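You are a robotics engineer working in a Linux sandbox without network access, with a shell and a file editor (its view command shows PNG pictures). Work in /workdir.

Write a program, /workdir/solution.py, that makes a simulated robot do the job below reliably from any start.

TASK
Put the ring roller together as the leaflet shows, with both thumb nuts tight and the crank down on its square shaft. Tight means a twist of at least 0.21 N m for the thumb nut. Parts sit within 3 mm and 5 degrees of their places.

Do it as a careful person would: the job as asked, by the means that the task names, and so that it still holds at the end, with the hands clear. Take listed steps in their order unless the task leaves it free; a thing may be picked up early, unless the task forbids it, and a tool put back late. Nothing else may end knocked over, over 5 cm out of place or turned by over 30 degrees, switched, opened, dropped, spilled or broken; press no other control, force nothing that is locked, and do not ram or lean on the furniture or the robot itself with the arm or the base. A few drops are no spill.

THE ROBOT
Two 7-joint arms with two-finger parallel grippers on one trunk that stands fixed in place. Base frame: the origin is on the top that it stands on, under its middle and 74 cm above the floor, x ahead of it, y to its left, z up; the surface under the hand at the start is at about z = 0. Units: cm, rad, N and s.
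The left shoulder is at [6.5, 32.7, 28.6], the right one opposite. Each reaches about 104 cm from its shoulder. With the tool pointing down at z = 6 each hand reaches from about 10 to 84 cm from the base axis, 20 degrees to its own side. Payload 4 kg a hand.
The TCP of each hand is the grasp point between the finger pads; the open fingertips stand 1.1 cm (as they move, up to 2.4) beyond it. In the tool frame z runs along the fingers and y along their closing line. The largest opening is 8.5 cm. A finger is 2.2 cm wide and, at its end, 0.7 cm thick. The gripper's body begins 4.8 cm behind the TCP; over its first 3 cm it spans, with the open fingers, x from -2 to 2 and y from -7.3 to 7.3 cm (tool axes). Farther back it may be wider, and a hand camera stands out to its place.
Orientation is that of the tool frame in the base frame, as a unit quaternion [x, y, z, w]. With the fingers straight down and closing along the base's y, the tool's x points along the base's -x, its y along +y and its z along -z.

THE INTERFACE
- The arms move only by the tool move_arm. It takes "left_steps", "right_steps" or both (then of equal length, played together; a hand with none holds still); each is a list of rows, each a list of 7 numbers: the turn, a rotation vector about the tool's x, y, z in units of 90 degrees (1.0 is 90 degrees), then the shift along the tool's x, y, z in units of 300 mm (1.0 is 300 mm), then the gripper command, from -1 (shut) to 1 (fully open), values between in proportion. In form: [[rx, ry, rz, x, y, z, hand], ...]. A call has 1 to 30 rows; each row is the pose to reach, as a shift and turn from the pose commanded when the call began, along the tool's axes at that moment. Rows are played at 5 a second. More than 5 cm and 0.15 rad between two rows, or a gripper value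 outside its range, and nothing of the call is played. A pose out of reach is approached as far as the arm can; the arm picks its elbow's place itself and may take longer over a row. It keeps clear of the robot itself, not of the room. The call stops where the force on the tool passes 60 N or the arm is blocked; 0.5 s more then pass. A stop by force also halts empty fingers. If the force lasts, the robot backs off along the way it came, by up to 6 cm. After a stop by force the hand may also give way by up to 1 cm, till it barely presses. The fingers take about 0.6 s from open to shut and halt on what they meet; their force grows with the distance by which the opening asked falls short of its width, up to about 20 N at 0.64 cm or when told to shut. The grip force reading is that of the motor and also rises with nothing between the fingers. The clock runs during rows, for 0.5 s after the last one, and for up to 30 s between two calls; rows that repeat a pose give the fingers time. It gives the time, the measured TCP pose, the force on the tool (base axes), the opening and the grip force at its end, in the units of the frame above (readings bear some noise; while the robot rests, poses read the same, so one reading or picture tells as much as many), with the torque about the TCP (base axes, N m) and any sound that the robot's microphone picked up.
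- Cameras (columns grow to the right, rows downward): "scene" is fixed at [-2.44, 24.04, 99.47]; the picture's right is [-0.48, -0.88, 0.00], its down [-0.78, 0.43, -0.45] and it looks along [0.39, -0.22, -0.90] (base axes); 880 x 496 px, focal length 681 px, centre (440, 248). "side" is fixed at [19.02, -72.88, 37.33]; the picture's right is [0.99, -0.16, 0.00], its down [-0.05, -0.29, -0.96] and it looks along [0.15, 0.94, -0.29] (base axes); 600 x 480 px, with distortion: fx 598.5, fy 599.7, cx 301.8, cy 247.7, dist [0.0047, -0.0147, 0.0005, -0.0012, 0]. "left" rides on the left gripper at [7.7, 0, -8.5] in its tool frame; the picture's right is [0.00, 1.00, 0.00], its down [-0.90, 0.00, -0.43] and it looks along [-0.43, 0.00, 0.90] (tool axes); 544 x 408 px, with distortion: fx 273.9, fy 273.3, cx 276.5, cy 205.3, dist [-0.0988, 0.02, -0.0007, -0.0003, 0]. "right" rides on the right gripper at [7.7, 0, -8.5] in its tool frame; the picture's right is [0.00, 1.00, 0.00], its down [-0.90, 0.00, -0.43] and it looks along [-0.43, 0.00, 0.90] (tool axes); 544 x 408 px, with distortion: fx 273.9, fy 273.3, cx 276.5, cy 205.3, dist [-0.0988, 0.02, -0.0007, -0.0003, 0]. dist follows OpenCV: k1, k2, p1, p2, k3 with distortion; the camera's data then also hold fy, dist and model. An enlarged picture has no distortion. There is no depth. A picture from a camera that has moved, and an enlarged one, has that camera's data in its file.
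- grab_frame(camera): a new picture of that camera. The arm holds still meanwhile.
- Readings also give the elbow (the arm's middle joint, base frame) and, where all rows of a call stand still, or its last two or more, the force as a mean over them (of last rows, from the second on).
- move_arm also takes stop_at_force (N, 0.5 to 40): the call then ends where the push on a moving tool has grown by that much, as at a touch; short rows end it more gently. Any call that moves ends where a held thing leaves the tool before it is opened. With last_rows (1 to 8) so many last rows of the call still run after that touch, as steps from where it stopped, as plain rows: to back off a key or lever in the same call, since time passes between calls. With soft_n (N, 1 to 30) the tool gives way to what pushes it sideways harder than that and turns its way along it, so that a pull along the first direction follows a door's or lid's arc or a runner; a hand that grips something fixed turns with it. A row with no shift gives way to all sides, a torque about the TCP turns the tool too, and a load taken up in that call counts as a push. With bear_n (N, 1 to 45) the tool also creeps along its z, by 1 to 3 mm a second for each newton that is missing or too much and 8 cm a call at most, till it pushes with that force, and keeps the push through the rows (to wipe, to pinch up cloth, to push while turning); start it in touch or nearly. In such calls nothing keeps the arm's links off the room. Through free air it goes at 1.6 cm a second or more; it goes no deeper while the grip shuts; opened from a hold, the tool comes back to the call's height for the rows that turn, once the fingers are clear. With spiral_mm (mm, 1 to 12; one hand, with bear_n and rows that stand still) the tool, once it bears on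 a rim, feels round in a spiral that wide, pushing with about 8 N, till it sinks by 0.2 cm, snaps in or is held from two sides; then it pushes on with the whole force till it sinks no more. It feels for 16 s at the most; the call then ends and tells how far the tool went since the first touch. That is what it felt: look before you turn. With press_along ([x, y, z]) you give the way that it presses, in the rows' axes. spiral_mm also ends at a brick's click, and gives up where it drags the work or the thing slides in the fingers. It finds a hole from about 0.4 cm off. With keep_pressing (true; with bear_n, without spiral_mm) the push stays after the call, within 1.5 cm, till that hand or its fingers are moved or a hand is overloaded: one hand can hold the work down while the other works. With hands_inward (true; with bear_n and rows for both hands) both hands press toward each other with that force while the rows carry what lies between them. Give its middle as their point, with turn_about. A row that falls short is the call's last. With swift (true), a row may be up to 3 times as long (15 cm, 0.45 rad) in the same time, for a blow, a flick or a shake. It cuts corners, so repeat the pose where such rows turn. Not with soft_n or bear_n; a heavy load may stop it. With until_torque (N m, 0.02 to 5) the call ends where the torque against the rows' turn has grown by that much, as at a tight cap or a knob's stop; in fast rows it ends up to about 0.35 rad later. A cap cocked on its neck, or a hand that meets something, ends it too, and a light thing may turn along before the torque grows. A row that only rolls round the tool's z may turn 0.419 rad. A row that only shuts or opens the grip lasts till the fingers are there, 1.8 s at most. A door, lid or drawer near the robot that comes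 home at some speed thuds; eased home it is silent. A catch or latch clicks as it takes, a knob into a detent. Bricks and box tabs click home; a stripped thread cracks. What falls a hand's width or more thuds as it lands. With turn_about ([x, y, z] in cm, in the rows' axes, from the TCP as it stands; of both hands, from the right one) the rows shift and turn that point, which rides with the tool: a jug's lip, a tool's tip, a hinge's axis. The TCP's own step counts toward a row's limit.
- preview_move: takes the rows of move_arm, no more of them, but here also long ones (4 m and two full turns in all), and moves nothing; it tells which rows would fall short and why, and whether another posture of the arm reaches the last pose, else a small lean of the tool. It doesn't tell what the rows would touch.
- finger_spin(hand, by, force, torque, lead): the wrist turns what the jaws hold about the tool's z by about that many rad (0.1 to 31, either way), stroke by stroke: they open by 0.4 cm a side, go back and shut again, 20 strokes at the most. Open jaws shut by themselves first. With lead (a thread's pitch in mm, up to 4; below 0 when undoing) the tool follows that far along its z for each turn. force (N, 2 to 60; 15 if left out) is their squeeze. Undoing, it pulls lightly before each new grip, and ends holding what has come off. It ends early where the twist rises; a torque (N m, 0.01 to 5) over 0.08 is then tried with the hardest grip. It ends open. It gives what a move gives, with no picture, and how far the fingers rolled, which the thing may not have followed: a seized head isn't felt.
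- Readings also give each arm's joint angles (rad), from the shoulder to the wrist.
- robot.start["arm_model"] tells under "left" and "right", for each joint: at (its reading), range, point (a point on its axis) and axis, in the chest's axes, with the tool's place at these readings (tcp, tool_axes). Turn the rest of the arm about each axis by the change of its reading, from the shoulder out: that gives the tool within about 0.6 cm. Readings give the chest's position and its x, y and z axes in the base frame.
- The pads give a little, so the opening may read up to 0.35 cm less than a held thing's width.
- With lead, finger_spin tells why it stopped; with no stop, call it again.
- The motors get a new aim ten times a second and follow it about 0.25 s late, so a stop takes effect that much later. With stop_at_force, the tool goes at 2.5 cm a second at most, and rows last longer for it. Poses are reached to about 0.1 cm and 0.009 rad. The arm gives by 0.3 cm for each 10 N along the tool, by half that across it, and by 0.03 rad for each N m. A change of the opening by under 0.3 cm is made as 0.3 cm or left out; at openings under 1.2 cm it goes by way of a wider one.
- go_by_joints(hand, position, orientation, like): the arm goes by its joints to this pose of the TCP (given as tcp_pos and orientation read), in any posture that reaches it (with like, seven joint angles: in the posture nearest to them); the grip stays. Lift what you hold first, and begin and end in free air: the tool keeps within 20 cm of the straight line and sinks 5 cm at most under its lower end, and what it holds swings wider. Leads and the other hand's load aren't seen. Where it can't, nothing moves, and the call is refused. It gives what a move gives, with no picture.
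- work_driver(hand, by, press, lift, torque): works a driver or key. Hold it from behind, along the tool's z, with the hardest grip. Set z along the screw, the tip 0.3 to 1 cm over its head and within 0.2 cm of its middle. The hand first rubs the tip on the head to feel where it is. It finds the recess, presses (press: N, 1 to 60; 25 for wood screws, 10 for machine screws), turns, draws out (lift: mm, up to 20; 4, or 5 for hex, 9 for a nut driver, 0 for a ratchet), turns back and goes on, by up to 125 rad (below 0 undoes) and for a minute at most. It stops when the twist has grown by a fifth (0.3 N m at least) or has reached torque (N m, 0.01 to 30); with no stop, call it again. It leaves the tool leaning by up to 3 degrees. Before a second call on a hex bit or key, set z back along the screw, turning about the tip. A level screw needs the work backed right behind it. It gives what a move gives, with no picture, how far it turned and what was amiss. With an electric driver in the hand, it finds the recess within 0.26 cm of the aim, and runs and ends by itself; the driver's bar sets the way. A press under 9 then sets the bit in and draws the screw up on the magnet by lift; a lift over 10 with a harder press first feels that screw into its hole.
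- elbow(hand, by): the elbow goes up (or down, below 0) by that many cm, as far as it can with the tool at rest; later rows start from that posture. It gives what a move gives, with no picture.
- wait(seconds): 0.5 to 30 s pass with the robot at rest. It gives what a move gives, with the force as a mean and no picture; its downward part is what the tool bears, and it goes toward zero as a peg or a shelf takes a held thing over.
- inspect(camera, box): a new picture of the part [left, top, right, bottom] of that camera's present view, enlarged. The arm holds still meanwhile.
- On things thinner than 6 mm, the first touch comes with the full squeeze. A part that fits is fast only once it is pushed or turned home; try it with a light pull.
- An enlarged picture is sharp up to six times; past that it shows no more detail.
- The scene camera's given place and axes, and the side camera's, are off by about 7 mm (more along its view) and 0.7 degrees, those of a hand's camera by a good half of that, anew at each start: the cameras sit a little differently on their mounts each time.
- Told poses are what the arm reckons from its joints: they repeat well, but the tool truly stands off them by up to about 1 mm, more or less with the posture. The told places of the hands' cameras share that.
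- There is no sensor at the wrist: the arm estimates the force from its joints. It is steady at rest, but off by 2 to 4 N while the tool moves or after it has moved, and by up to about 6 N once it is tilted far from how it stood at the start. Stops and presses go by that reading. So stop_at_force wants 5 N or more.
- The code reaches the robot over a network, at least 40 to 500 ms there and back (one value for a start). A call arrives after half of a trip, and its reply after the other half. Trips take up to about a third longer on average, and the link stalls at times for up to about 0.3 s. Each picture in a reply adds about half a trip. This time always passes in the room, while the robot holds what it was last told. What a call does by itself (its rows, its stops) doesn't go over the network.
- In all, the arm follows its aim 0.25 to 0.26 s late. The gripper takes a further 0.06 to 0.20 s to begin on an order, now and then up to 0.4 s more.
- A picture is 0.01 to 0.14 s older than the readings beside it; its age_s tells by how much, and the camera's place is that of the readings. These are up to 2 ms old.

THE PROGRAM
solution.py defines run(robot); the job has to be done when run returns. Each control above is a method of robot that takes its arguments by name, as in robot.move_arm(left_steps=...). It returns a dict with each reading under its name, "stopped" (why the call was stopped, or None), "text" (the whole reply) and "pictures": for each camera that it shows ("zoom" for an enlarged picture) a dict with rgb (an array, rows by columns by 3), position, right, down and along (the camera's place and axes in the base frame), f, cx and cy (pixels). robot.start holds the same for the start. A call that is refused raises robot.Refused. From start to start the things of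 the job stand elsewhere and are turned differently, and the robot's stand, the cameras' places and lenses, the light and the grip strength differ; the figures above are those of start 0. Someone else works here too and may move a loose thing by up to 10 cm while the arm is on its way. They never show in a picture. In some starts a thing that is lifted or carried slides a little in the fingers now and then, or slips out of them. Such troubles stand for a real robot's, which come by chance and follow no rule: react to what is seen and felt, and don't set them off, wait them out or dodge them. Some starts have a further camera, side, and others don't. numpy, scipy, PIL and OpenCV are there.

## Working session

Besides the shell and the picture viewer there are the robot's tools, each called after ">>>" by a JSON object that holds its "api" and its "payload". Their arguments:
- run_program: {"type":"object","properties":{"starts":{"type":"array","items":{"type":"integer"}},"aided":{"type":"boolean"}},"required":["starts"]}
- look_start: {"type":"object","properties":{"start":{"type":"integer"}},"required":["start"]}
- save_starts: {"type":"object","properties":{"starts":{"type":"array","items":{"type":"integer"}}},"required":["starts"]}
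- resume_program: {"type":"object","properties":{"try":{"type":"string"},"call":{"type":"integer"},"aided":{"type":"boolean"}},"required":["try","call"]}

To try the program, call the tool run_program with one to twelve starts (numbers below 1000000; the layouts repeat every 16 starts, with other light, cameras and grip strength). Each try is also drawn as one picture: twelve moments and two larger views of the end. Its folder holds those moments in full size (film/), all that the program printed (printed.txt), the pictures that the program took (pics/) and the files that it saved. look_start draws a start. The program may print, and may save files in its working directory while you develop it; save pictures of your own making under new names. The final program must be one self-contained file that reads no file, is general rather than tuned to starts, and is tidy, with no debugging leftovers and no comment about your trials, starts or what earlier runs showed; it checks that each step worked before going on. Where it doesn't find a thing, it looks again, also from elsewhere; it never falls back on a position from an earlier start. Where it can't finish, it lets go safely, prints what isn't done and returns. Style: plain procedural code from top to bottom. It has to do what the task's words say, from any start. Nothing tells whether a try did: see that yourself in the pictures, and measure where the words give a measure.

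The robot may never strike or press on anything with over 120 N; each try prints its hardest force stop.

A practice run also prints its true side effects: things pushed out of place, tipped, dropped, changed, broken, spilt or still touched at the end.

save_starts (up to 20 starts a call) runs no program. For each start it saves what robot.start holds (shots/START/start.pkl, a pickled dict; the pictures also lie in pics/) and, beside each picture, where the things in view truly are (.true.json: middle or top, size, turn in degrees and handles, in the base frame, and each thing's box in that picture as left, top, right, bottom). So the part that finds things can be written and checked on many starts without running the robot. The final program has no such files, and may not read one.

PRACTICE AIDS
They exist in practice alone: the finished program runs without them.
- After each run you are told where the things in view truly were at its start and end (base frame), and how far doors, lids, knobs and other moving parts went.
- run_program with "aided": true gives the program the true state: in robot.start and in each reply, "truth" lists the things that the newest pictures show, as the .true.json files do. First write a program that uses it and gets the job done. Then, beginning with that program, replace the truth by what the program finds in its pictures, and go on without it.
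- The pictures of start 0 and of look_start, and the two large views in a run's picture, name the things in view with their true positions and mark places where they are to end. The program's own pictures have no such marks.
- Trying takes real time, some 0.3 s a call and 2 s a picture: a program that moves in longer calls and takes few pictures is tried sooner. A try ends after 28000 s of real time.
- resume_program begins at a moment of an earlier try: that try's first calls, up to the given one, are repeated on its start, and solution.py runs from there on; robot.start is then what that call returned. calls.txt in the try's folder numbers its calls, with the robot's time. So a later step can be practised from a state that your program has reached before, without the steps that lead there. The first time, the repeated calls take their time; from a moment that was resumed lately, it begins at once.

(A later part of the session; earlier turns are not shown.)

```bash
cd /workdir && wc -l src/*.py && cat src/90_steps.py
```

```text
   20 src/00_header.py
   50 src/10_frames.py
   67 src/20_shapes.py
   68 src/21_things.py
   64 src/22_robot.py
  112 src/30_views.py
  204 src/40_fit.py
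  192 src/50_find.py
  223 src/60_motion.py
  198 src/70_survey.py
  190 src/80_plan.py
  365 src/90_steps.py
 1753 total
# ---------------------------------------------------------------- handling parts

AS_TAKEN = (0.01, 0.015, 0.015, 0.15, 0.08, 0.12)
PIVOTED = (0.02, 0.2, 0.04, 0.8, 0.1, 0.8)
WRENCHED = (0.15, 0.2, 0.15, 1.0, 0.15, 1.0)


def known(world, thing):
    return any(thing is other for other in world["things"])


def reach_for(world, thing, plan):
    """Takes the open hand to where it hovers over its grasp on a part; False if it doesn't get there."""
    hand, tool = plan["hand"], thing["place"] @ plan["grasp"]
    set_grip(world, hand, plan["opening"])
    if travel(world, hand, tool @ HOVER):
        return True
    world["balked"].append((hand, tool))
    return False


def close_on(world, thing, plan):
    """Goes in on a part from where the hand hovers and grips it; False, with the hand drawn back, if it isn't there."""
    hand, tool = plan["hand"], thing["place"] @ plan["grasp"]
    set_grip(world, hand, plan["opening"])
    if move(world, hand, [tool @ HOVER, tool], stop_at_force=12):
        grip(world, hand, 0)
        if abs(opening(world, hand) - plan["width"] + 0.1) < 0.4:
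            world["things"], world["held"] = without(world["things"], thing), dict(thing, **plan)
            return True
        grip(world, hand, plan["opening"])
    else:
        world["balked"].append((hand, tool))
    move(world, hand, [tool_place(world, hand) @ HOVER], 3)
    return False


def pick(world, thing, planner):
    """Takes hold of a part as the planner says, after a close look at it; one that isn't there is forgotten."""
    plan = planner(thing)
    for _ in range(4):
        if not plan:
            return False
        hand, hover = plan["hand"], thing["place"] @ plan["grasp"] @ HOVER
        if not reach_for(world, thing, plan):
            plan = planner(thing)
            continue
        notice(world, look(world, hand, middle_of(thing), thing["shape"]["radius"] + 3), thing)
        if not known(world, thing):
            notice(world, look(world, hand))
            return False
        plan = planner(thing)
        if plan and plan["hand"] == hand:
            change = untwist(inv(hover) @ thing["place"] @ plan["grasp"] @ HOVER)
            if norm(change[:3]) < 0.3 and norm(change[3:]) < 2.5:
                taken = close_on(world, thing, plan)
                world["things"] = without(world["things"], thing)
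                return taken
    return False


def still_held(world):
    """Whether the fingers, given time to shut, still have the part between them."""
    held = world["held"]
    grip(world, held["hand"], 0)
    if opening(world, held["hand"]) < 0.5 * held["width"]:
        let_go(world)
    return world["held"] is not None


def held_place(world):
    return tool_place(world, world["held"]["hand"]) @ inv(world["held"]["grasp"])


def measure_held(world):
    """Measures anew how the part sits in the fingers; False if it can't be made out."""
    held = world["held"]
    hand, name, shape = held["hand"], held["kind"], held["shape"]
    tool = tool_place(world, hand)
    view = look(world, hand, carried(held_place(world), shape["middle"]), shape["radius"] + 0.8)

    def tried(degrees, spread, stages):
        place = tool @ about((0, 0, 1.5), turn("y", degrees)) @ inv(held["grasp"])
        place = fit(view, shape, place, spread, stages, world["things"], tool[:3, :3])
        return sighting(view, name, place, world["things"])

    seen = tried(0, AS_TAKEN, FINE)
    for spread, degrees in product((PIVOTED, WRENCHED), (0, -20, 20, -45, 45)):
        slid = best_of([tried(degrees, spread, way + FINE[1:]) for way in (BY_PAINT, BY_EDGES)])
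        seen = slid if slid["quality"] > seen["quality"] + 0.04 else seen
        if seen["quality"] > 0.68:
            break
    if seen["quality"] > FOUND:
        held["grasp"] = inv(seen["place"]) @ tool
    held["place"] = held_place(world)
    return seen["quality"] > FOUND


def carry(world, place):
    """Takes the held part over the things to a place in free air; False if it doesn't get there."""
    held = world["held"]
    if travel(world, held["hand"], place @ held["grasp"]):
        return True
    if still_held(world):
        world["balked"].append((held["hand"], place @ held["grasp"]))
    return False


def let_go(world):
    """Opens the fingers a little and draws the hand back from the part."""
    held, world["held"] = world["held"], None
    grip(world, held["hand"], opening(world, held["hand"]) + LETTING_GO + 0.1)
    move(world, held["hand"], [tool_place(world, held["hand"]) @ HOVER], 3)


def set_down(world):
    """Puts the held part on a free piece of the table."""
    for _ in range(3):
        held = world["held"]
        if not held:
            return
        held["place"] = held_place(world)
        grasp = dict(tool=held["grasp"], width=held["width"], cost=0)
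        plan = best_plan(world, held, [grasp], free_goals(world, held), [held["hand"]])
        if plan and carry(world, raised(plan["goal"], 3)):
            measure_held(world)
            move(world, held["hand"], [raised(plan["goal"], 2) @ held["grasp"]], stop_at_force=8)
            break
    if world["held"]:
        height = carried(held_place(world), held["shape"]["corners"])[:, 2].min()
        move(world, held["hand"], [raised(tool_place(world, held["hand"]), -height)], stop_at_force=8)
        thing = dict(held, place=held_place(world))
        let_go(world)
        world["things"].append(thing)
        notice(world, look(world, held["hand"], middle_of(thing), thing["shape"]["radius"] + 4), thing)


def set_aside(world, thing):
    """Moves a part to where it is out of the way and easy to take; False if no hand can."""
    def planner(thing):
        return best_plan(world, thing, grasps_for(thing), free_goals(world, thing))

    if not planner(thing):
        return False
    if pick(world, thing, planner):
        set_down(world)
    return True


# ---------------------------------------------------------------- putting it together

STEPS = (*(("bush", pose((*at, PLATE_TOP))) for at in POSTS),
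         *(("roller", pose((*at, 2.3))) for at in POSTS),
         ("drive", pose((*SHAFT, 0.5))),
         ("bridge", pose((-3, 0, 5.5))),
         *(("nut", pose((*at, 6.5))) for at in POSTS),
         ("crank", pose((*SHAFT, 6.55)) @ turn("z", -90)))
ENTRY = dict(bush=5.45, roller=5.15, drive=1.5, bridge=3.9, nut=0.95, crank=2.9)
CRANK_SAG = about((0, 0, 0.5), turn("y", 3.5))
THREAD_LEAD = 0.15
STROKE = 3.8
TORQUES = (0.42, 0.38, 0.34, 0.3, 0.27, 0.25)


def seat_goals(world, name, seat):
    """The places at which a part would be on its seat, with a cost for those that leave the crank to be turned."""
    place = world["plate"] @ seat
    if name == "bridge":
        return [(0, place)]
    if name == "crank":
        square = (heading(inv(place) @ seated(world, "drive")["place"]) + 45) % 90 - 45
        return [(3 * (yaw != 0), place @ turn("z", square + yaw)) for yaw in (0, 90, 180, 270)]
    return [(1.5 * (name == "drive" and yaw % 90 != 0), place @ turn("z", yaw)) for yaw in ALL_ROUND]


def read_square(world, crank):
    """Finds out how the drive roller's square stands: from the crank if that is on it, else by a look."""
    drive = seated(world, "drive")
    seen, top = crank, carried(drive["place"], (0, 0, 8))
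    if offset(drive["place"], crank["place"])[0] > 1:
        hand = look_from_above(world, top, 22) or "scene"
        seen = measure(look(world, hand, top, 3), "drive", drive["place"], (0.005, 0.005, 0.5, 0.3, 0.3, 0.1),
                       without(world["things"], drive), [FINE])
    if seen["quality"] > FOUND:
        drive["place"] = drive["place"] @ turn("z", heading(inv(drive["place"]) @ seen["place"]))


def plate_shift(world, hand, part):
    """How far the plate seems off its place to this hand's camera, which is how far the arm is off here."""
    view = look(world, hand)
    others = without(world["things"], seated(world, "plate"), part) + [part]
    place = fit(view, SHAPES["plate"], world["plate"], (0.0003, 0.0003, 0.001, 0.1, 0.1, 0.01), FINE, others)
    return place @ inv(world["plate"]) if sighting(view, "plate", place, others)["quality"] > FOUND else pose()


def offset(goal, place):
    """How far a part is beside its goal, how far above it, and by how many degrees it leans."""
    error = inv(goal) @ place
    return norm(error[:2, 3]), error[2, 3], tilt(error)


def lower_onto_seat(world):
    """Lines the held part up over its seat and lowers it till it is down, or a nut till it is on its stud."""
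    held = world["held"]
    hand, name = held["hand"], held["kind"]
    entry, rest = ENTRY[name], ENTRY[name] * (name == "nut")
    for _ in range(3):
        if not carry(world, raised(held["goal"], entry + 2)) or not measure_held(world):
            return False
        goal = held["seat"] = plate_shift(world, hand, held) @ held["goal"]
        tool = goal @ held["grasp"]
        if room_at(room_maps(world, world["things"]), raised(tool, rest + 0.1), held["width"], LETTING_GO)[1] is None:
            return False
        move(world, hand, [raised(tool, entry + 0.4)], stop_at_force=10)
        move(world, hand, [raised(tool, rest - 0.1)], stop_at_force=10)
        for feeling in (False, True):
            if feeling:
                now = tool_place(world, hand)
                move(world, hand, [now], bear_n=15, spiral_mm=3, press_along=(-now[2, :3]).tolist())
            if not still_held(world):
                return False
            measure_held(world)
            beside, above, lean = offset(goal, held["place"])
            if beside < 0.3 and above < rest + 0.22 and lean < 4:
                return True
            if beside > 0.4 or lean > 6 or name in ("nut", "crank"):
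                break
        move(world, hand, [raised(tool_place(world, hand), max(entry + 1.5 - above, 1))], 2)
    return False


def run_down(world):
    """Turns the nut that was just set on its stud most of the way down, in long strokes; False if it is gone."""
    nut = world["held"]
    hand, wide = nut["hand"], nut["width"] + LETTING_GO
    grip(world, hand, wide)
    upright = turn("z", heading(tool_place(world, hand) @ DOWN)) @ DOWN
    move(world, hand, [pose(carried(nut["seat"], (0, 0, ENTRY["nut"] + 2.45))) @ upright])
    for _ in range(9):
        wind_wrist(world, hand, -STROKE / 2)
        grip(world, hand, 0)
        if abs(opening(world, hand) - nut["width"]) > 0.4:
            return False
        stroke(world, hand, STROKE, STROKE * THREAD_LEAD / (2 * np.pi))
        grip(world, hand, wide)
    wind_wrist(world, hand, -0.5)
    return True


def tighten(world):
    """Turns the nut between the fingers till it is tight, asking for less twist each time that they only slip."""
    hand = world["held"]["hand"]
    for torque in TORQUES:
        world["reading"] = world["robot"].finger_spin(hand=hand, by=13, lead=10 * THREAD_LEAD, torque=torque)
        if "rose to the torque" in (world["reading"]["stopped"] or ""):
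            return True
    return False


def confirm(world, part):
    """Looks, if need be from two places, whether a part that was let go is at its goal; notes it as seated or loose."""
    hand, name, shape, others = part["hand"], part["kind"], part["shape"], world["things"]
    sag = CRANK_SAG if name == "crank" else pose()
    part["place"], world["things"] = part["goal"], others + [part]
    for again in (False, True):
        if again:
            hand = look_from_above(world, middle_of(part), 28) or hand
        goal = plate_shift(world, hand, part) @ part["goal"]
        view = look(world, hand, middle_of(part), shape["radius"] + 1)
        seen = measure(view, name, goal @ sag, (0.02, 0.02, 0.3, 0.1, 0.1, 0.6), others, (FINE, BY_EDGES, BY_PAINT))
        beside, above, lean = offset(goal, seen["place"] @ inv(sag))
        if seen["quality"] > FOUND and beside < 0.3 and above < 0.28 and lean < 4:
            part.update(seen, place=part["goal"] @ turn("z", heading(inv(goal) @ seen["place"])), seated=True)
            return True
    world["things"] = others + [seen] * int(seen["quality"] > 0.6)
    notice(world, view)
    return False


def fit_part(world, name, seat):
    """Finds a part of this kind, frees it, and puts it on the seat; False if that can't be done."""
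    def planner(thing):
        grasps = [grasp for grasp in grasps_for(thing) if name != "nut" or grasp["tool"][2, 2] < -0.999]
        lying_crank = name == "crank" and tilt(thing["place"]) > 45
        return None if lying_crank else best_plan(world, thing, grasps, seat_goals(world, name, seat))

    goal = world["plate"] @ seat
    for _ in range(20):
        survey(world, PARTS)
        if not loose(world, name):
            return False
        thing = max(loose(world, name), key=lambda thing: thing["quality"] + covers(thing, thing["shape"], goal))
        if name == "crank":
            read_square(world, thing)
        others = sorted((other for kind in PARTS for other in without(loose(world, kind), thing)),
                        key=lambda other: norm(middle_of(other) - middle_of(thing)))
        in_the_way = [other for other in others if covers(other, thing["shape"], goal)
                      or middle_of(other)[2] > middle_of(thing)[2] and covers(other, thing["shape"], thing["place"])]
        near = [other for other in others if norm(middle_of(other) - middle_of(thing)) < other["shape"]["radius"] + 10]
        if in_the_way or not planner(thing):
            if not any(set_aside(world, other) for other in in_the_way or [thing] + near):
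                return False
        elif pick(world, thing, planner):
            part = world["held"]
            threaded = name == "nut" and offset(goal, part["place"])[0] < 0.3
            tight = name != "nut"
            if threaded or lower_onto_seat(world):
                tight = tight or (threaded or run_down(world)) and tighten(world)
                let_go(world)
            elif world["held"]:
                set_down(world)
                continue
            if confirm(world, part):
                world["undone"] += [] if tight else ["tighten a nut"]
                return True
    return False


def turn_crank(world):
    """Swings the seated crank round to where the leaflet shows it; False if that can't be done."""
    def angle_left():
        return heading(inv(seated(world, "crank")["place"]) @ world["plate"] @ STEPS[-1][1])

    for attempt in range(6):
        crank, angle = seated(world, "crank"), np.clip(angle_left(), -90, 90)
        arc = [crank["place"] @ turn("z", degrees) for degrees in np.linspace(0, angle, 13)]
        grasps = [grasp for grasp in grasps_for(crank) if grasp["tool"][2, 2] < -0.8]
        plan = best_plan(world, crank, grasps, [(0, arc[-1])])
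        if not plan or abs(angle) < 1.5 + 0.5 * attempt:
            break
        if reach_for(world, crank, plan) and close_on(world, crank, plan):
            part = world["held"]
            move(world, plan["hand"], [place @ plan["grasp"] for place in arc], stop_at_force=15)
            part["goal"] = crank["place"] @ turn("z", heading(inv(crank["place"]) @ held_place(world)))
            let_go(world)
            if not confirm(world, part) and not fit_part(world, *STEPS[-1]):
                world["undone"].insert(0, "fit a crank")
                return False
    return abs(angle_left()) < 5


def assemble(world):
    """Does the job step by step, and strikes each step off the list of what is undone."""
    clear_view(world)
    if not (find_bench(world) and calibrate(world)):
        return
    world["undone"].pop(0)
    survey(world, KINDS)
    for name, seat in STEPS:
        if not fit_part(world, name, seat):
            return
        world["undone"].pop(0)
    if turn_crank(world):
        world["undone"].pop(0)


def run(robot):
    world = wake(robot)
    world["undone"] = ["find the base plate"] + ["fit a " + name for name, _ in STEPS] + ["turn the crank as shown"]
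    for stage in (assemble, set_down, park_both):
        try:
            stage(world)
        except robot.Refused as refusal:
            print("The robot refused a call:", refusal)
    print("Not done: " + ", ".join(world["undone"]) if world["undone"] else "The ring roller is put together.")
```

```bash
cd /workdir && cat src/80_plan.py
```

```text
# ---------------------------------------------------------------- choosing a grasp

ALL_ROUND = tuple(range(0, 360, 15))
HOVER = pose((0, 0, -7))
LETTING_GO = 0.9
ROOMS = (dict(margin=1.2, slack=2.0, cost=0.0), dict(margin=0.6, slack=1.4, cost=0.7),
         dict(margin=0.2, slack=0.9, cost=2.0))
HOLDS = dict(bush=(2.0, [(2.1, 1.3, 0), (2.1, 0.35, 2)]), roller=(5.0, [(1.5, 1.3, 0), (1.5, 0.8, 0.5)]),
             drive=(5.0, [(3.3, 1.3, 0), (3.3, 0.7, 0.3)]), nut=(3.0, [(0.95, 0.75, 0), (1.1, 0.25, 1)]))
ENDS = dict(bush=(0, 3.5, 0.5), roller=(0, 3.0, 0.5), drive=(1.8, 4.8, -1.3), nut=(0, 1.5, 0.5))


def grips(point, width, reach, yaws, pitches, cost=0.0, roll=0, aside=0.0):
    """Grasps with the pads' middle line on this point of a part, or aside of it, and the tips that far beyond it."""
    return [dict(tool=pose(point) @ turn("x", roll) @ turn("z", yaw) @ DOWN @ turn("y", pitch)
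                 @ pose((-aside * np.sign(pitch), 0, reach - fingertip(width))), width=width, cost=cost)
            for yaw, pitch in product(yaws, pitches)]


def upper_side(thing):
    """For a round part that lies on its side, the direction about its axis that points up; else None."""
    up = thing["place"][2, :3]
    return np.degrees(np.arctan2(up[1], up[0])) if thing["kind"] in ROUND_PARTS and abs(up[2]) < 0.95 else None


def slanting_grasps(thing):
    """Grasps from straight above at any heading, for a lying part that has no room round it for the usual ones."""
    grasps = []
    for yaw, aside in product(ALL_ROUND, (-0.8, 0, 0.8)):
        tool = inv(thing["place"]) @ pose(middle_of(thing)) @ turn("z", yaw) @ DOWN
        across = carried(inv(tool), thing["shape"]["corners"])[:, 1]
        width, middle = round(np.ptp(across), 1), (across.min() + across.max()) / 2
        grasps.append(dict(tool=tool @ pose((aside, middle, 0.5 - fingertip(width))), width=width, cost=8 + abs(aside)))
    return grasps


def round_grasps(thing):
    """The ways of holding a round part: across it, by its two ends if it lies, and askew so as to turn it over."""
    name, side = thing["kind"], upper_side(thing)
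    width, holds = HOLDS[name]
    if side is not None:
        yaws, pitches = (side, side + 180), range(-135, 136, 15)
        low, high, reach = ENDS[name]
        grasps = grips((0, 0, (low + high) / 2), high - low, reach, (0, 180), ALL_ROUND, 4, 90) + slanting_grasps(thing)
        grasps += grips((0, 0, 2.1), width, 0.45, yaws, (-45, 45), 1, aside=0.55) if name == "bush" else []
    elif tilt(thing["place"]) > 90:
        yaws, pitches = ALL_ROUND, (-150, -135, 180)
        grasps = grips((0, 0, 0.8), width, 0.2, yaws, (-135, 135), aside=0.5) if name == "nut" else []
    else:
        yaws, pitches, grasps = ALL_ROUND, (-15, 0, 15, 30, 45), []
    return grasps + [grasp for height, reach, cost in holds
                     for grasp in grips((0, 0, height), width, reach, yaws, pitches, cost)]


def grasps_for(thing):
    """The ways of holding a part: the tool's place in the part's frame, the width held, and a cost."""
    if thing["kind"] == "bridge":
        return (grips((3, 0, 0.5), 3.2, 0.35, (0, 180), [0]) + grips((4.2, 0, 0.5), 3.2, 0.35, (0, 180), [0], 2)
                + grips((3.6, 0, 0.7), 3.2, 0.15, (0, 180), (-20, 20), 2)
                + [grasp for y in (-4.2, -3.3, 3.3, 4.2)
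                   for grasp in grips((0, y, 0.55), 3.0, 0.2, (90, 270), (-15, 0, 15), 2 * abs(y) - 2)])
    if thing["kind"] == "crank":
        return ([grasp for x, reach, yaw in product((3, 4, 5, 6, 7), (1.2, 0.7, 0.4), (0, 180))
                 for grasp in grips((x, 0, 2.8), 1.75, reach, [yaw], range(-30, 31, 15),
                                    abs(x - 4.5) / 2 + 1.2 - reach + yaw / 120)]
                + [grasp for x, reach, roll in product((3, 4.5, 6, 7.3), (0.7, -0.05), (-90, 90))
                   for grasp in grips((x, 0, 2.8), 0.76, reach, (0, 180), (-20, 0, 20),
                                      abs(x - 4.5) / 2 + 2 - 1.5 * reach, roll)]
                + [grasp for reach in (1.2, 0.35)
                   for grasp in grips((10.05, 0, 6), 2.28, reach, (90, 270), (-60, -45, -30, 30, 45, 60), 6.2 - reach)])
    return round_grasps(thing)


def room_maps(world, things):
    return height_map(things, [room["margin"] for room in ROOMS], feet(world))


def room_at(maps, place, width, widest):
    """A cost for how little room the hand has at this place, and the opening that it has room for."""
    for heights, room in zip(maps, ROOMS):
        opened = min(width + min(room["slack"], widest), OPEN)
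        if all(sunk(heights, place, hand_points(each)) < -0.08 for each in (opened, width + 0.5)):
            return room["cost"], opened
    return np.inf, None


def hardship(world, hand, places):
    """A cost for having the tool at and over these places: strain, lean, and likeness to places it failed to reach."""
    costs = np.max([strain(world, hand, each) for each in (places, places @ HOVER, raised(places, 9))], axis=0)
    lean = np.degrees(np.arccos(np.clip(-places[:, 2, 2], -1, 1)))
    costs += lean / 22 + 5 * ramp(lean, 50, 80)
    for failed in (place for which, place in world["balked"] if which == hand):
        costs += 15 * ramp(-norm((places - failed)[:, :3] * (2, 2, 2, 0.1), axis=(1, 2)), -2.5, 0)
    return costs


def best_plan(world, thing, grasps, goals, hands=HANDS):
    """The cheapest hand, grasp and goal for taking a part to one of the goals (cost, place), or None."""
    tools = np.array([grasp["tool"] for grasp in grasps]).reshape(-1, 4, 4)
    starts, ends = thing["place"] @ tools, np.array([place for _, place in goals]).reshape(1, -1, 4, 4) @ tools[:, None]
    rows, columns = np.nonzero((starts[:, 2, 2, None] < -0.3) & (ends[..., 2, 2] < -0.3))
    if not len(rows):
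        return None
    ends, goal_costs, costs = ends[rows, columns], np.array([cost for cost, _ in goals])[columns], []
    for hand in hands:
        taking = hardship(world, hand, starts) + effort(world, hand, starts) + [grasp["cost"] for grasp in grasps]
        carrying = 0.3 * np.abs(joints(world, hand, ends) - joints(world, hand, starts)[rows]).max(1)
        costs.append(taking[rows] + carrying + hardship(world, hand, ends) + goal_costs)
    costs, maps = np.array(costs), room_maps(world, without(world["things"], thing))
    best, least, rooms = None, np.inf, {}
    for side, k in zip(*np.unravel_index(np.argsort(costs, axis=None), costs.shape)):
        if costs[side, k] >= least:
            break
        row, grasp = rows[k], grasps[rows[k]]
        if row not in rooms:
            rooms[row] = (0, OPEN) if thing is world["held"] else room_at(maps, starts[row], grasp["width"], OPEN)
            if rooms[row][1] and touches(thing["shape"], carried(grasp["tool"], hand_points(rooms[row][1])), 0.3):
                rooms[row] = (0 if thing is world["held"] else np.inf), None
        cost = costs[side, k] + rooms[row][0]
        if cost < least:
            cost += room_at(maps, ends[k], grasp["width"], LETTING_GO)[0]
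        if cost < least:
            least = cost
            best = dict(cost=cost, hand=hands[side], grasp=grasp["tool"], width=grasp["width"], opening=rooms[row][1],
                        goal=goals[columns[k]][1])
    return best


def stretch(world, hand, spots):
    """A cost for spots too near this hand's shoulder, or too far from it, for the tool to stand upright there."""
    distance = norm(spots - world["shoulder"][hand][:2], axis=-1)
    return 8 * (ramp(-distance, -31, -24) + ramp(distance, 62, 72))


def stance_costs(world, thing, stance, moves):
    """A cost for leaving a part in this stance after each of these moves: how hard it then is to stand it up."""
    if tilt(stance) < 45:
        return np.zeros(len(moves))
    maps, costs = room_maps(world, without(world["things"], thing)), [np.full(len(moves), 20)]
    for grasp in grasps_for(dict(thing, place=stance)):
        if max(grasp["tool"][2, 2], (stance @ grasp["tool"])[2, 2]) < -0.55:
            tools = np.vstack([moves @ stance, moves @ KINDS[thing["kind"]]["stances"][0][0]]) @ grasp["tool"]
            rooms = [room_at(maps, tool, grasp["width"], OPEN)[0] for tool in tools]
            for hand in HANDS:
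                taking, standing = np.split(hardship(world, hand, tools) + rooms, 2)
                costs.append(taking + standing.min() / 2)
    return 15 + np.min(costs, axis=0)


def free_goals(world, thing):
    """Goals for setting a part down, upright if it can be, on bare table among the other things."""
    name = thing["kind"]
    heights, = height_map(without(world["things"], thing), [thing["shape"]["radius"] + 2.5], feet(world))
    bounds = ConvexHull([middle_of(other)[:2] for other in world["things"] if other["kind"] != "leaflet"]
                        + list(carried(world["plate"], ring(21, 0))[:, :2])).equations
    spots = np.array(list(product(range(14, 54, 2), range(-60, 61, 2))))
    spots = spots[(spots @ bounds[:, :2].T + bounds[:, 2]).max(1) < 2]
    gaps = pick_pixels(cv2.distanceTransform(np.uint8(heights == 0), cv2.DIST_L2, 5), (spots - MAP_CORNER) / MAP_CELL)
    spots, gaps = spots[gaps > 0], gaps[gaps > 0] * MAP_CELL
    space = np.min([norm(spots - foot, axis=1) for foot in feet(world)], axis=0)
    posts = carried(world["plate"], (-3, 0, 0))[:2]
    costs = np.min([stretch(world, hand, spots) + stretch(world, hand, posts) for hand in HANDS], axis=0)
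    costs += 3 * ramp(-space, -20, -10) + 3 * ramp(spots[:, 0], 42, 56) + 3 * ramp(-gaps, -6, 0)
    costs += norm(spots - middle_of(thing)[:2], axis=1) / 25
    moves = []
    while len(spots) and len(moves) < 48:
        spot = spots[costs.argmin()]
        moves += [(costs.min(), pose((*spot, 0)) @ turn("z", yaw)) for yaw in ALL_ROUND[::2]]
        far = norm(spots - spot, axis=1) > 10
        spots, costs = spots[far], costs[far]
    if not moves:
        return []
    costs, moves = map(np.array, zip(*moves))
    spins = ALL_ROUND[::3] if tilt(thing["place"]) > 162 else [-(upper_side(thing) or 0)]
    stances = [stance for stance, _ in KINDS[name]["stances"]]
    stances = [(0, stance, spins) for stance in stances[:1] + (stances[2:] if name == "crank" else stances[1:2])]
    stances.append((12, resting(name, pose(rotation=thing["place"][:3, :3])), [0]))
    goals = []
    for extra, stance, spins in stances:
        totals = extra + costs + stance_costs(world, thing, stance, moves)
        goals += [goal for spin in spins for goal in zip(totals, moves @ stance @ turn("z", spin))]
    return goals


def covers(thing, shape, place):
    """Whether a thing stands over any of this shape at this place."""
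    heights, = height_map([thing], [0.2])
    return sunk(heights, place, shape["marks"][:, :3]) > 0.3
```

```bash
cd /workdir && cat src/60_motion.py && cat src/70_survey.py
```

```text
# ---------------------------------------------------------------- moving the arms

DOWN = turn("y", 180)
HIGH = 32.5
MAP_CORNER, MAP_CELL, MAP_SIZE = np.array([-40.0, -110.0]), 0.2, (700, 1100)


def joints(world, hand, places):
    """The joint angles that reach these tool places with the elbow up, the third joint at zero left out."""
    places = np.reshape(places, (-1, 4, 4))
    wrist = places[:, :3, 3] - WRIST * places[:, :3, 2] - world["shoulder"][hand]
    span = norm(wrist, axis=1)
    swing = np.arctan2(wrist[:, 1], wrist[:, 0])
    elbow = np.arccos(np.clip((span ** 2 - UPPER_ARM ** 2 - FOREARM ** 2) / (2 * UPPER_ARM * FOREARM), -1, 1))
    lean = np.arccos(wrist[:, 2] / span) - np.arctan2(FOREARM * np.sin(elbow), UPPER_ARM + FOREARM * np.cos(elbow))
    rest = Rotation.from_euler("ZY", np.c_[swing, lean + elbow]).inv().as_matrix() @ places[:, :3, :3] * (-1, -1, 1)
    side = np.where(rest[:, 0, 2] >= 0, 1, -1)
    twisted = np.arctan2(side * rest[:, 1, 2], side * rest[:, 0, 2])
    bend = side * np.arccos(np.clip(rest[:, 2, 2], -1, 1))
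    roll = np.arctan2(side * rest[:, 2, 1], -side * rest[:, 2, 0])
    return np.c_[swing, lean, elbow, twisted, bend, roll]


def tool_axes(angles):
    forearm = Rotation.from_euler("ZY", np.c_[angles[:, 0], angles[:, 1] + angles[:, 2]])
    return (forearm * Rotation.from_euler("ZYZ", angles[:, 3:] + (0, 0, np.pi))).as_matrix()


def joints_now(world, hand):
    """The joint angles for where the tool is, with the wrist rolled as far as it really is, even past half a turn."""
    angles = joints(world, hand, tool_place(world, hand))[0]
    roll = world["reading"][hand + "_joint angles"][6] * np.sign(world["shoulder"][hand][1])
    angles[5] = np.unwrap([roll, angles[5]])[1]
    return angles


def as_read(world, hand, angles):
    """What the seven joints read at these angles with the elbow up; the two arms are mirror images."""
    side = np.sign(world["shoulder"][hand][1])
    return np.insert(angles, 2, 0) * (-side, 1, 0, 1, side, 1, side)


def wound_up(world, hand):
    """By how many rad the arm has strayed from its posture with the elbow up."""
    return np.abs(world["reading"][hand + "_joint angles"] - as_read(world, hand, joints_now(world, hand))).max()


def strain(world, hand, places):
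    """A cost that grows as the arm nears a straight wrist or its joints' limits, and is infinite at those."""
    angles = joints(world, hand, places)
    swing, _, elbow, twisted, bend, roll = np.abs(angles).T
    nearness = np.c_[ramp(swing, 1.6, 2.4), ramp(elbow, 2.2, 2.48), ramp(-elbow, -0.8, -0.3), ramp(bend, 1.6, 1.98),
                     ramp(roll, 1.7, 2.8)]
    costs = 2 * (nearness ** 2).sum(1) + 0.4 * twisted + 3 * ramp(-angles[:, 4], -0.5, 0)
    return np.where(nearness.max(1) < 1, costs, np.inf)


def feet(world):
    """Where the two arms and the mast stand on the table."""
    return [shoulder[:2] for shoulder in world["shoulder"].values()] + [np.zeros(2)]


def height_map(things, margins, columns=()):
    """Maps of how high the things, the wall and the robot's columns stand, each widened by one of the margins."""
    pieces = [carried(thing["place"], piece["corners"]) for thing in things for piece in thing["shape"]["solids"]]
    pieces += [ring(COLUMN, 45, *at) for at in columns]
    for thing in things:
        if thing["kind"] == "leaflet":
            square = pose(carried(thing["place"], (25, 0, 0))) @ turn("z", 90 * round(heading(thing["place"]) / 90))
            pieces.append(carried(square, list(product((0, 40), (-150, 150), [50]))))
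    heights = np.zeros(MAP_SIZE[::-1], np.float32)
    for corners in sorted(pieces, key=lambda corners: corners[:, 2].max()):
        fill_hull(heights, (corners[:, :2] - MAP_CORNER) / MAP_CELL, corners[:, 2].max())
    return [grown(heights, margin / MAP_CELL) for margin in margins]


def sunk(heights, place, points):
    """How far the deepest of these points lies under the height map when carried to this place."""
    points = carried(place, points)
    return (pick_pixels(heights, (points[:, :2] - MAP_CORNER) / MAP_CELL) - points[:, 2]).max()


def rows_between(start, path, step):
    """The path as evenly spaced places that are near enough together to be rows."""
    places = [start] + list(path)
    legs = [untwist(inv(a) @ b) for a, b in zip(places, places[1:])]
    times = np.cumsum([0] + [max(norm(leg[:3]) / 0.135, norm(leg[3:]) / step, 1e-6) for leg in legs])
    rows = []
    for time in np.linspace(0, times[-1], int(np.ceil(times[-1])) + 1)[1:]:
        k = min(np.searchsorted(times, time, "right"), len(legs)) - 1
        rows.append(places[k] @ twist(legs[k] * (time - times[k]) / (times[k + 1] - times[k])))
    return rows


def steps(world, hand, places):
    """These tool places as rows for move_arm."""
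    back, units = inv(tool_place(world, hand)), np.repeat([np.pi / 2, 30], 3)
    return [[*(untwist(back @ place) / units).tolist(), world["grip"][hand]] for place in places]


def set_grip(world, hand, width):
    world["grip"][hand] = float(np.clip(2 * width / OPEN - 1, -1, 1))


def move(world, hand, path, step=4.5, **options):
    """Takes the tool along the path; False if it was stopped, fell short or lost what it held."""
    rows = rows_between(tool_place(world, hand), path, step)
    while rows:
        now, rows = rows[:22], rows[22:]
        world["reading"] = world["robot"].move_arm(**{hand + "_steps": steps(world, hand, now)}, **options)
        error = untwist(inv(now[-1]) @ tool_place(world, hand))
        if world["reading"]["stopped"] or norm(error[:3]) > 0.06 or norm(error[3:]) > 0.8:
            return False
    return True


def grip(world, hand, width):
    set_grip(world, hand, width)
    move(world, hand, [tool_place(world, hand)])


def stroke(world, hand, angle, advance=0.0):
    """Rolls the tool about its own axis by this many rad while it advances that far along it."""
    shares = np.linspace(0, 1, int(abs(angle) / 0.41) + 2)[1:]
    rows = [[0, 0, share * angle / (np.pi / 2), 0, 0, share * advance / 30, world["grip"][hand]] for share in shares]
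    world["reading"] = world["robot"].move_arm(**{hand + "_steps": rows})


def wind_wrist(world, hand, roll):
    stroke(world, hand, roll - joints_now(world, hand)[5])


def eased(needs, slope):
    """The least values along a path that meet the needs and change no faster than the slope."""
    apart = np.abs(np.subtract.outer(np.arange(len(needs)), np.arange(len(needs))))
    return np.maximum((needs - slope * np.maximum(apart - 2, 0)).max(1), 0)


def route(world, hand, goal, points):
    """A path of tool places that never overwinds the wrist and takes these tool points clear of everything."""
    start, angles = tool_place(world, hand), np.vstack([joints_now(world, hand), joints(world, hand, goal)])
    wrists = np.array([carried(place, (0, 0, -WRIST)) for place in (start, goal)]) - world["shoulder"][hand]
    length = max(norm(wrists[1] - wrists[0]), norm((goal - start)[:3, 3]), 12 * np.abs(angles[1] - angles[0]).max())
    count = int(length / 1.5) + 2
    line = np.linspace(*wrists, count)
    line[:, :2] *= np.maximum(min(32, *norm(wrists[:, :2], axis=1)) / norm(line[:, :2], axis=1, keepdims=True), 1)
    path = [pose(wrist + world["shoulder"][hand], axes) @ pose((0, 0, WRIST))
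            for wrist, axes in zip(line, tool_axes(np.linspace(*angles, count)))]
    for foot in feet(world):
        away = unit(np.array([carried(place, (0, 0, -8))[:2] for place in path]) - foot)
        gaps = [(carried(place, points)[:, :2] - foot) @ np.c_[way, way[::-1] * (1, -1)]
                for place, way in zip(path, away)]
        needs = np.array([(COLUMN + 3 - gap[np.abs(gap[:, 1]) < COLUMN + 1, 0]).max(initial=0) for gap in gaps])
        needs = np.minimum(needs, 1.5 * np.minimum(np.arange(count), np.arange(count)[::-1]))
        path = [pose((*(way * push), 0)) @ place for place, way, push in zip(path, away, eased(needs, 1))]
    path = [start] + path + [goal]
    heights, = height_map(world["things"], [1.0])
    heights = np.maximum(heights, 1.5 if world["held"] else 7.5)
    needs = np.array([min(sunk(heights, place, points) + 2.5, 35) for place in path])
    return [raised(place, lift) for place, lift in zip(path, eased(needs, 1.5))] + [goal]


def tool_points(world, hand):
    """Points on the hand and on what it holds, in the tool frame."""
    held = world["held"]
    if held and held["hand"] == hand:
        return np.vstack([hand_points(held["width"]), carried(inv(held["grasp"]), held["shape"]["marks"][:, :3])])
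    return np.vstack([hand_points(OPEN), box_points(finger_boxes(3.0), 1.0) + (0, 0, 1)])


def fly(world, hand, goal):
    return move(world, hand, route(world, hand, goal, tool_points(world, hand)))


def lift(world, hand):
    """Takes the tool straight up till it is above all things, if need be with the wrist eased and the elbow raised."""
    for stuck in (False, True):
        if stuck:
            wind_wrist(world, hand, np.clip(joints_now(world, hand)[5], -1.5, 1.5))
            world["reading"] = world["robot"].elbow(hand=hand, by=30)
        tool = tool_place(world, hand)
        if tool[2, 3] > HIGH - 2 or move(world, hand, [raised(tool, HIGH - tool[2, 3])]):
            return True
    return False


def park(world, hand):
    """Takes the arm out to its side, by its joints if it has wound itself up; False if it doesn't get there."""
    side = np.sign(world["shoulder"][hand][1])
    place = pose((*world["shoulder"][hand][:2] + (14, 31 * side), HIGH)) @ turn("z", 180 + 65 * side) @ DOWN
    for _ in range(2):
        if world["parked"][hand]:
            break
        fly(world, hand, place)
        if lift(world, hand) and wound_up(world, hand) > 1.3:
            with suppress(world["robot"].Refused):
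                world["reading"] = world["robot"].go_by_joints(
                    hand=hand, like=as_read(world, hand, joints(world, hand, place)[0]).tolist(),
                    position=place[:3, 3].tolist(), orientation=Rotation.from_matrix(place[:3, :3]).as_quat().tolist())
        world["parked"][hand] = norm((tool_place(world, hand) - place)[:3, 3]) < 10
    return world["parked"][hand]


def park_both(world):
    for hand in HANDS:
        park(world, hand)


def travel(world, hand, goal):
    """Takes the tool over the things to a place in free air, the other arm having made way; False if it can't."""
    if not park(world, HANDS[hand == "left"]):
        return False
    if wound_up(world, hand) > 2.2 and not world["held"]:
        park(world, hand)
    world["parked"][hand] = False
    arrived = fly(world, hand, goal)
    if not arrived and wound_up(world, hand) > 1.3 and opening(world, hand) > 0.3:
        park(world, hand)
        world["parked"][hand] = False
        arrived = fly(world, hand, goal)
    return arrived


# ---------------------------------------------------------------- looking round

SEARCH_POINTS = [np.array([x, y, 0.0]) for x, y in ((20, -45), (18, 0), (20, 45), (42, 35), (42, -35),
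                                                    (10, -16), (10, 16), (45, 0), (40, 62), (40, -62))]


def without(things, *left_out):
    return [thing for thing in things if not any(thing is other for other in left_out)]


def loose(world, name):
    return [thing for thing in world["things"] if thing["kind"] == name and not thing["seated"]]


def seated(world, name):
    return next(thing for thing in world["things"] if thing["kind"] == name and thing["seated"])


def beyond_doubt(world, target=None):
    """The things that are known too well for a new sighting to take their place."""
    return [thing for thing in world["things"] if thing["seated"] or thing is target or thing["quality"] > 0.68]


def notice(world, view, target=None):
    """Brings what is known up to date with a view: measures things anew, forgets those gone, adds new ones."""
    for thing in [thing for thing in world["things"] if thing["kind"] in KINDS and not thing["seated"]]:
        others = without(world["things"], thing)
        before = sighting(view, thing["kind"], thing["place"], others)
        if before["share"] < 0.5:
            continue
        near = in_line(view, thing["shape"], thing["place"], others)
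        there = paint_match(view, thing["shape"], thing["place"], near) > 0.35
        sharper = before["scale"] * before["share"] > 1.2 * thing["scale"] * thing["share"]
        if thing is not target and there and not sharper:
            continue
        seen = settle(view, thing["kind"], thing["place"], others)
        if seen["quality"] > (0.58 if thing is target else FOUND):
            thing.update(seen)
        elif before["share"] > 0.7 or thing is target:
            world["things"] = others
    for seen in search(view, SMALL_PAINTS, beyond_doubt(world, target)):
        rivals = [thing for thing in world["things"] if accounts_for(thing, seen)]
        if all(seen["quality"] > thing["quality"] for thing in rivals):
            world["things"] = without(world["things"], *rivals) + [seen]


def scan(world, camera, paints):
    """Looks at all this camera sees, and then closely at each patch of these paints that nothing explains."""
    whole = look(world, camera)
    world["things"] = [thing for thing in world["things"] if thing["seated"] or thing["kind"] not in PARTS
                       or sighting(whole, thing["kind"], thing["place"], without(world["things"], thing))["share"] < 0.7
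                       or paint_match(whole, thing["shape"], thing["place"], without(world["things"], thing)) > 0.15]
    looked = []
    for paint in paints:
        for _ in range(7):
            if not any(missing(world, name) for name, kind in KINDS.items() if kind["paint"] == paint):
                break
            points = [on_level(whole, box[:2] + box[2:] / 2, 1.5) for box in patches(whole, paint, beyond_doubt(world))]
            points = [point for point in points if all(norm(point - earlier) > 4 for earlier in looked)]
            if not points:
                break
            looked.append(min(points, key=lambda point: norm(point - world["plate"][:3, 3])))
            notice(world, look(world, camera, looked[-1], 11))


def missing(world, name):
    """Whether fewer things of this kind are known for sure than there should be."""
    sure = [thing["seated"] or thing["quality"] > 0.56 for thing in world["things"] if thing["kind"] == name]
    return sum(sure) < KINDS[name]["count"]


def viewpoints(world, hand, target, distance):
    """Costs and tool places, free of all things, from which the hand's camera looks down on the target."""
    places = []
    for degrees, lean in product(range(0, 360, 15), (0, 20, -20)):
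        tool = turn("z", degrees) @ DOWN @ turn("y", lean)
        camera = tool @ world["mount"][hand]
        places.append(pose(target - carried(camera, (0, -0.15 * distance, distance))) @ tool)
    heights, = height_map(world["things"], [3.0], feet(world))
    costs = strain(world, hand, places) + np.array([tilt(place @ DOWN) / 15 for place in places])
    return [(cost, place) for cost, place in zip(costs, places)
            if cost < np.inf and sunk(heights, place, hand_points(OPEN)) < -3]


def effort(world, hand, places):
    """A cost for getting this hand to these places from where the arms are."""
    change = np.abs(joints(world, hand, places) - joints_now(world, hand))
    return 0.2 * change.max(1) + 0.1 * change[:, 0] + 0.5 * world["parked"][hand]


def look_from_above(world, target, distance):
    """Takes the handier camera over the target; returns its hand, or None."""
    options = [(cost + effort(world, hand, place)[0], hand, place)
               for hand in HANDS for cost, place in viewpoints(world, hand, target, distance)]
    if not options:
        return None
    _, hand, place = min(options, key=lambda option: option[0])
    set_grip(world, hand, OPEN)
    travel(world, hand, place)
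    return hand


def survey(world, names):
    """Looks for the things of these kinds, from the mast and then with the hands, until all are known."""
    for point in [None] + SEARCH_POINTS:
        wanted = {KINDS[name]["paint"] for name in names if missing(world, name)}
        if not wanted:
            return
        if point is None:
            park_both(world)
            scan(world, "scene", SMALL_PAINTS)
        else:
            hand = look_from_above(world, point, 42)
            if hand:
                scan(world, hand, [paint for paint in SMALL_PAINTS if paint in wanted])


def find_bench(world):
    """Finds the leaflet and, roughly, the base plate."""
    views, plates = [look(world, "scene")], []
    for point in SEARCH_POINTS:
        leaflet = find_leaflet(views)
        world["things"] = [leaflet] * int(leaflet["quality"] > 6)
        plates += search(views[-1], ["green"], world["things"])
        if plates and world["things"]:
            plate = best_of(plates)
            world["things"].append(dict(plate, seated=True))
            world["plate"] = pose((*plate["place"][:2, 3], 0)) @ turn("z", heading(plate["place"]))
            return True
        hand = look_from_above(world, point, 48)
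        views += [look(world, hand)] if hand else []
    return False


def plate_in(world, view, spread):
    others = without(world["things"], seated(world, "plate"))
    return measure(view, "plate", world["plate"], spread, others, (FROM_AFAR, BY_EDGES))


def calibrate(world):
    """Measures the plate from two sides with each hand, and so its place and how each camera really sits."""
    shots = []
    for hand in sorted(HANDS, key=lambda hand: -norm(world["shoulder"][hand] - world["plate"][:3, 3])):
        options = viewpoints(world, hand, world["plate"][:3, 3], 33)
        pairs = [(cost + other_cost + effort(world, hand, first)[0] + 2 * first[:3, 0] @ second[:3, 0], first, second)
                 for (cost, first), (other_cost, second) in product(options, options)]
        for place in min(pairs, key=lambda pair: pair[0])[1:] if pairs else ():
            travel(world, hand, place)
            view = look(world, hand, world["plate"][:3, 3], 13.5)
            plate = plate_in(world, view, (0.02, 0.02, 0.1, 2, 2, 0.6))
            if plate["quality"] > FOUND:
                shots.append((hand, view["told"], inv(view["place"]) @ plate["place"]))

    def unpack(values):
        return pose((*values[:2], 0)) @ turn("z", values[2]), dict(zip(HANDS, (twist(values[3:9]), twist(values[9:]))))

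    def misfit(values):
        plate, errors = unpack(values)
        gaps = [untwist(inv(plate) @ told @ errors[hand] @ seen) / np.repeat([0.002, 0.04], 3)
                for hand, told, seen in shots]
        return np.concatenate(gaps + [values[3:] / np.tile(np.repeat([0.008, 0.4], 3), 2)])

    if len(shots) < 2:
        return False
    start = np.r_[world["plate"][:2, 3], heading(world["plate"]), np.zeros(12)]
    world["plate"], errors = unpack(least_squares(misfit, start).x)
    world["mount_error"].update(errors)
    park_both(world)
    view = look(world, "scene", world["plate"][:3, 3], 15)
    plate = plate_in(world, view, (0.008, 0.008, 0.02, 2, 2, 1.5))
    shift = world["plate"] @ inv(plate["place"]) if plate["quality"] > FOUND else pose()
    world["mount_error"]["scene"] = inv(view["told"]) @ shift @ view["told"]
    leaflet, plate = world["things"]
    leaflet["place"], plate["place"] = shift @ leaflet["place"], world["plate"]
    return True


def wake(robot):
    """What is known at the start."""
    start = robot.start
    world = dict(robot=robot, reading=start, things=[], held=None, balked=[], parked=dict.fromkeys(HANDS, False),
                 grip=dict.fromkeys(HANDS, 1.0), lens={}, mount={}, mount_error={}, table_colour={})
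    chest = pose(start["chest position"], np.transpose(start["chest axes"]))
    world["shoulder"] = {hand: carried(chest, (*start["arm_model"][hand]["point"][0][:2], 0)) for hand in HANDS}
    for camera, picture in start["pictures"].items():
        carrier = tool_place(world, camera) if camera in HANDS else pose()
        world["lens"][camera], world["mount_error"][camera] = lens_of(picture), pose()
        world["mount"][camera] = inv(carrier) @ camera_place(picture)
    return world


def clear_view(world):
    """Lifts both hands above all things and swings them out to the sides."""
    for hand in HANDS:
        lift(world, hand)
        park(world, hand)
```

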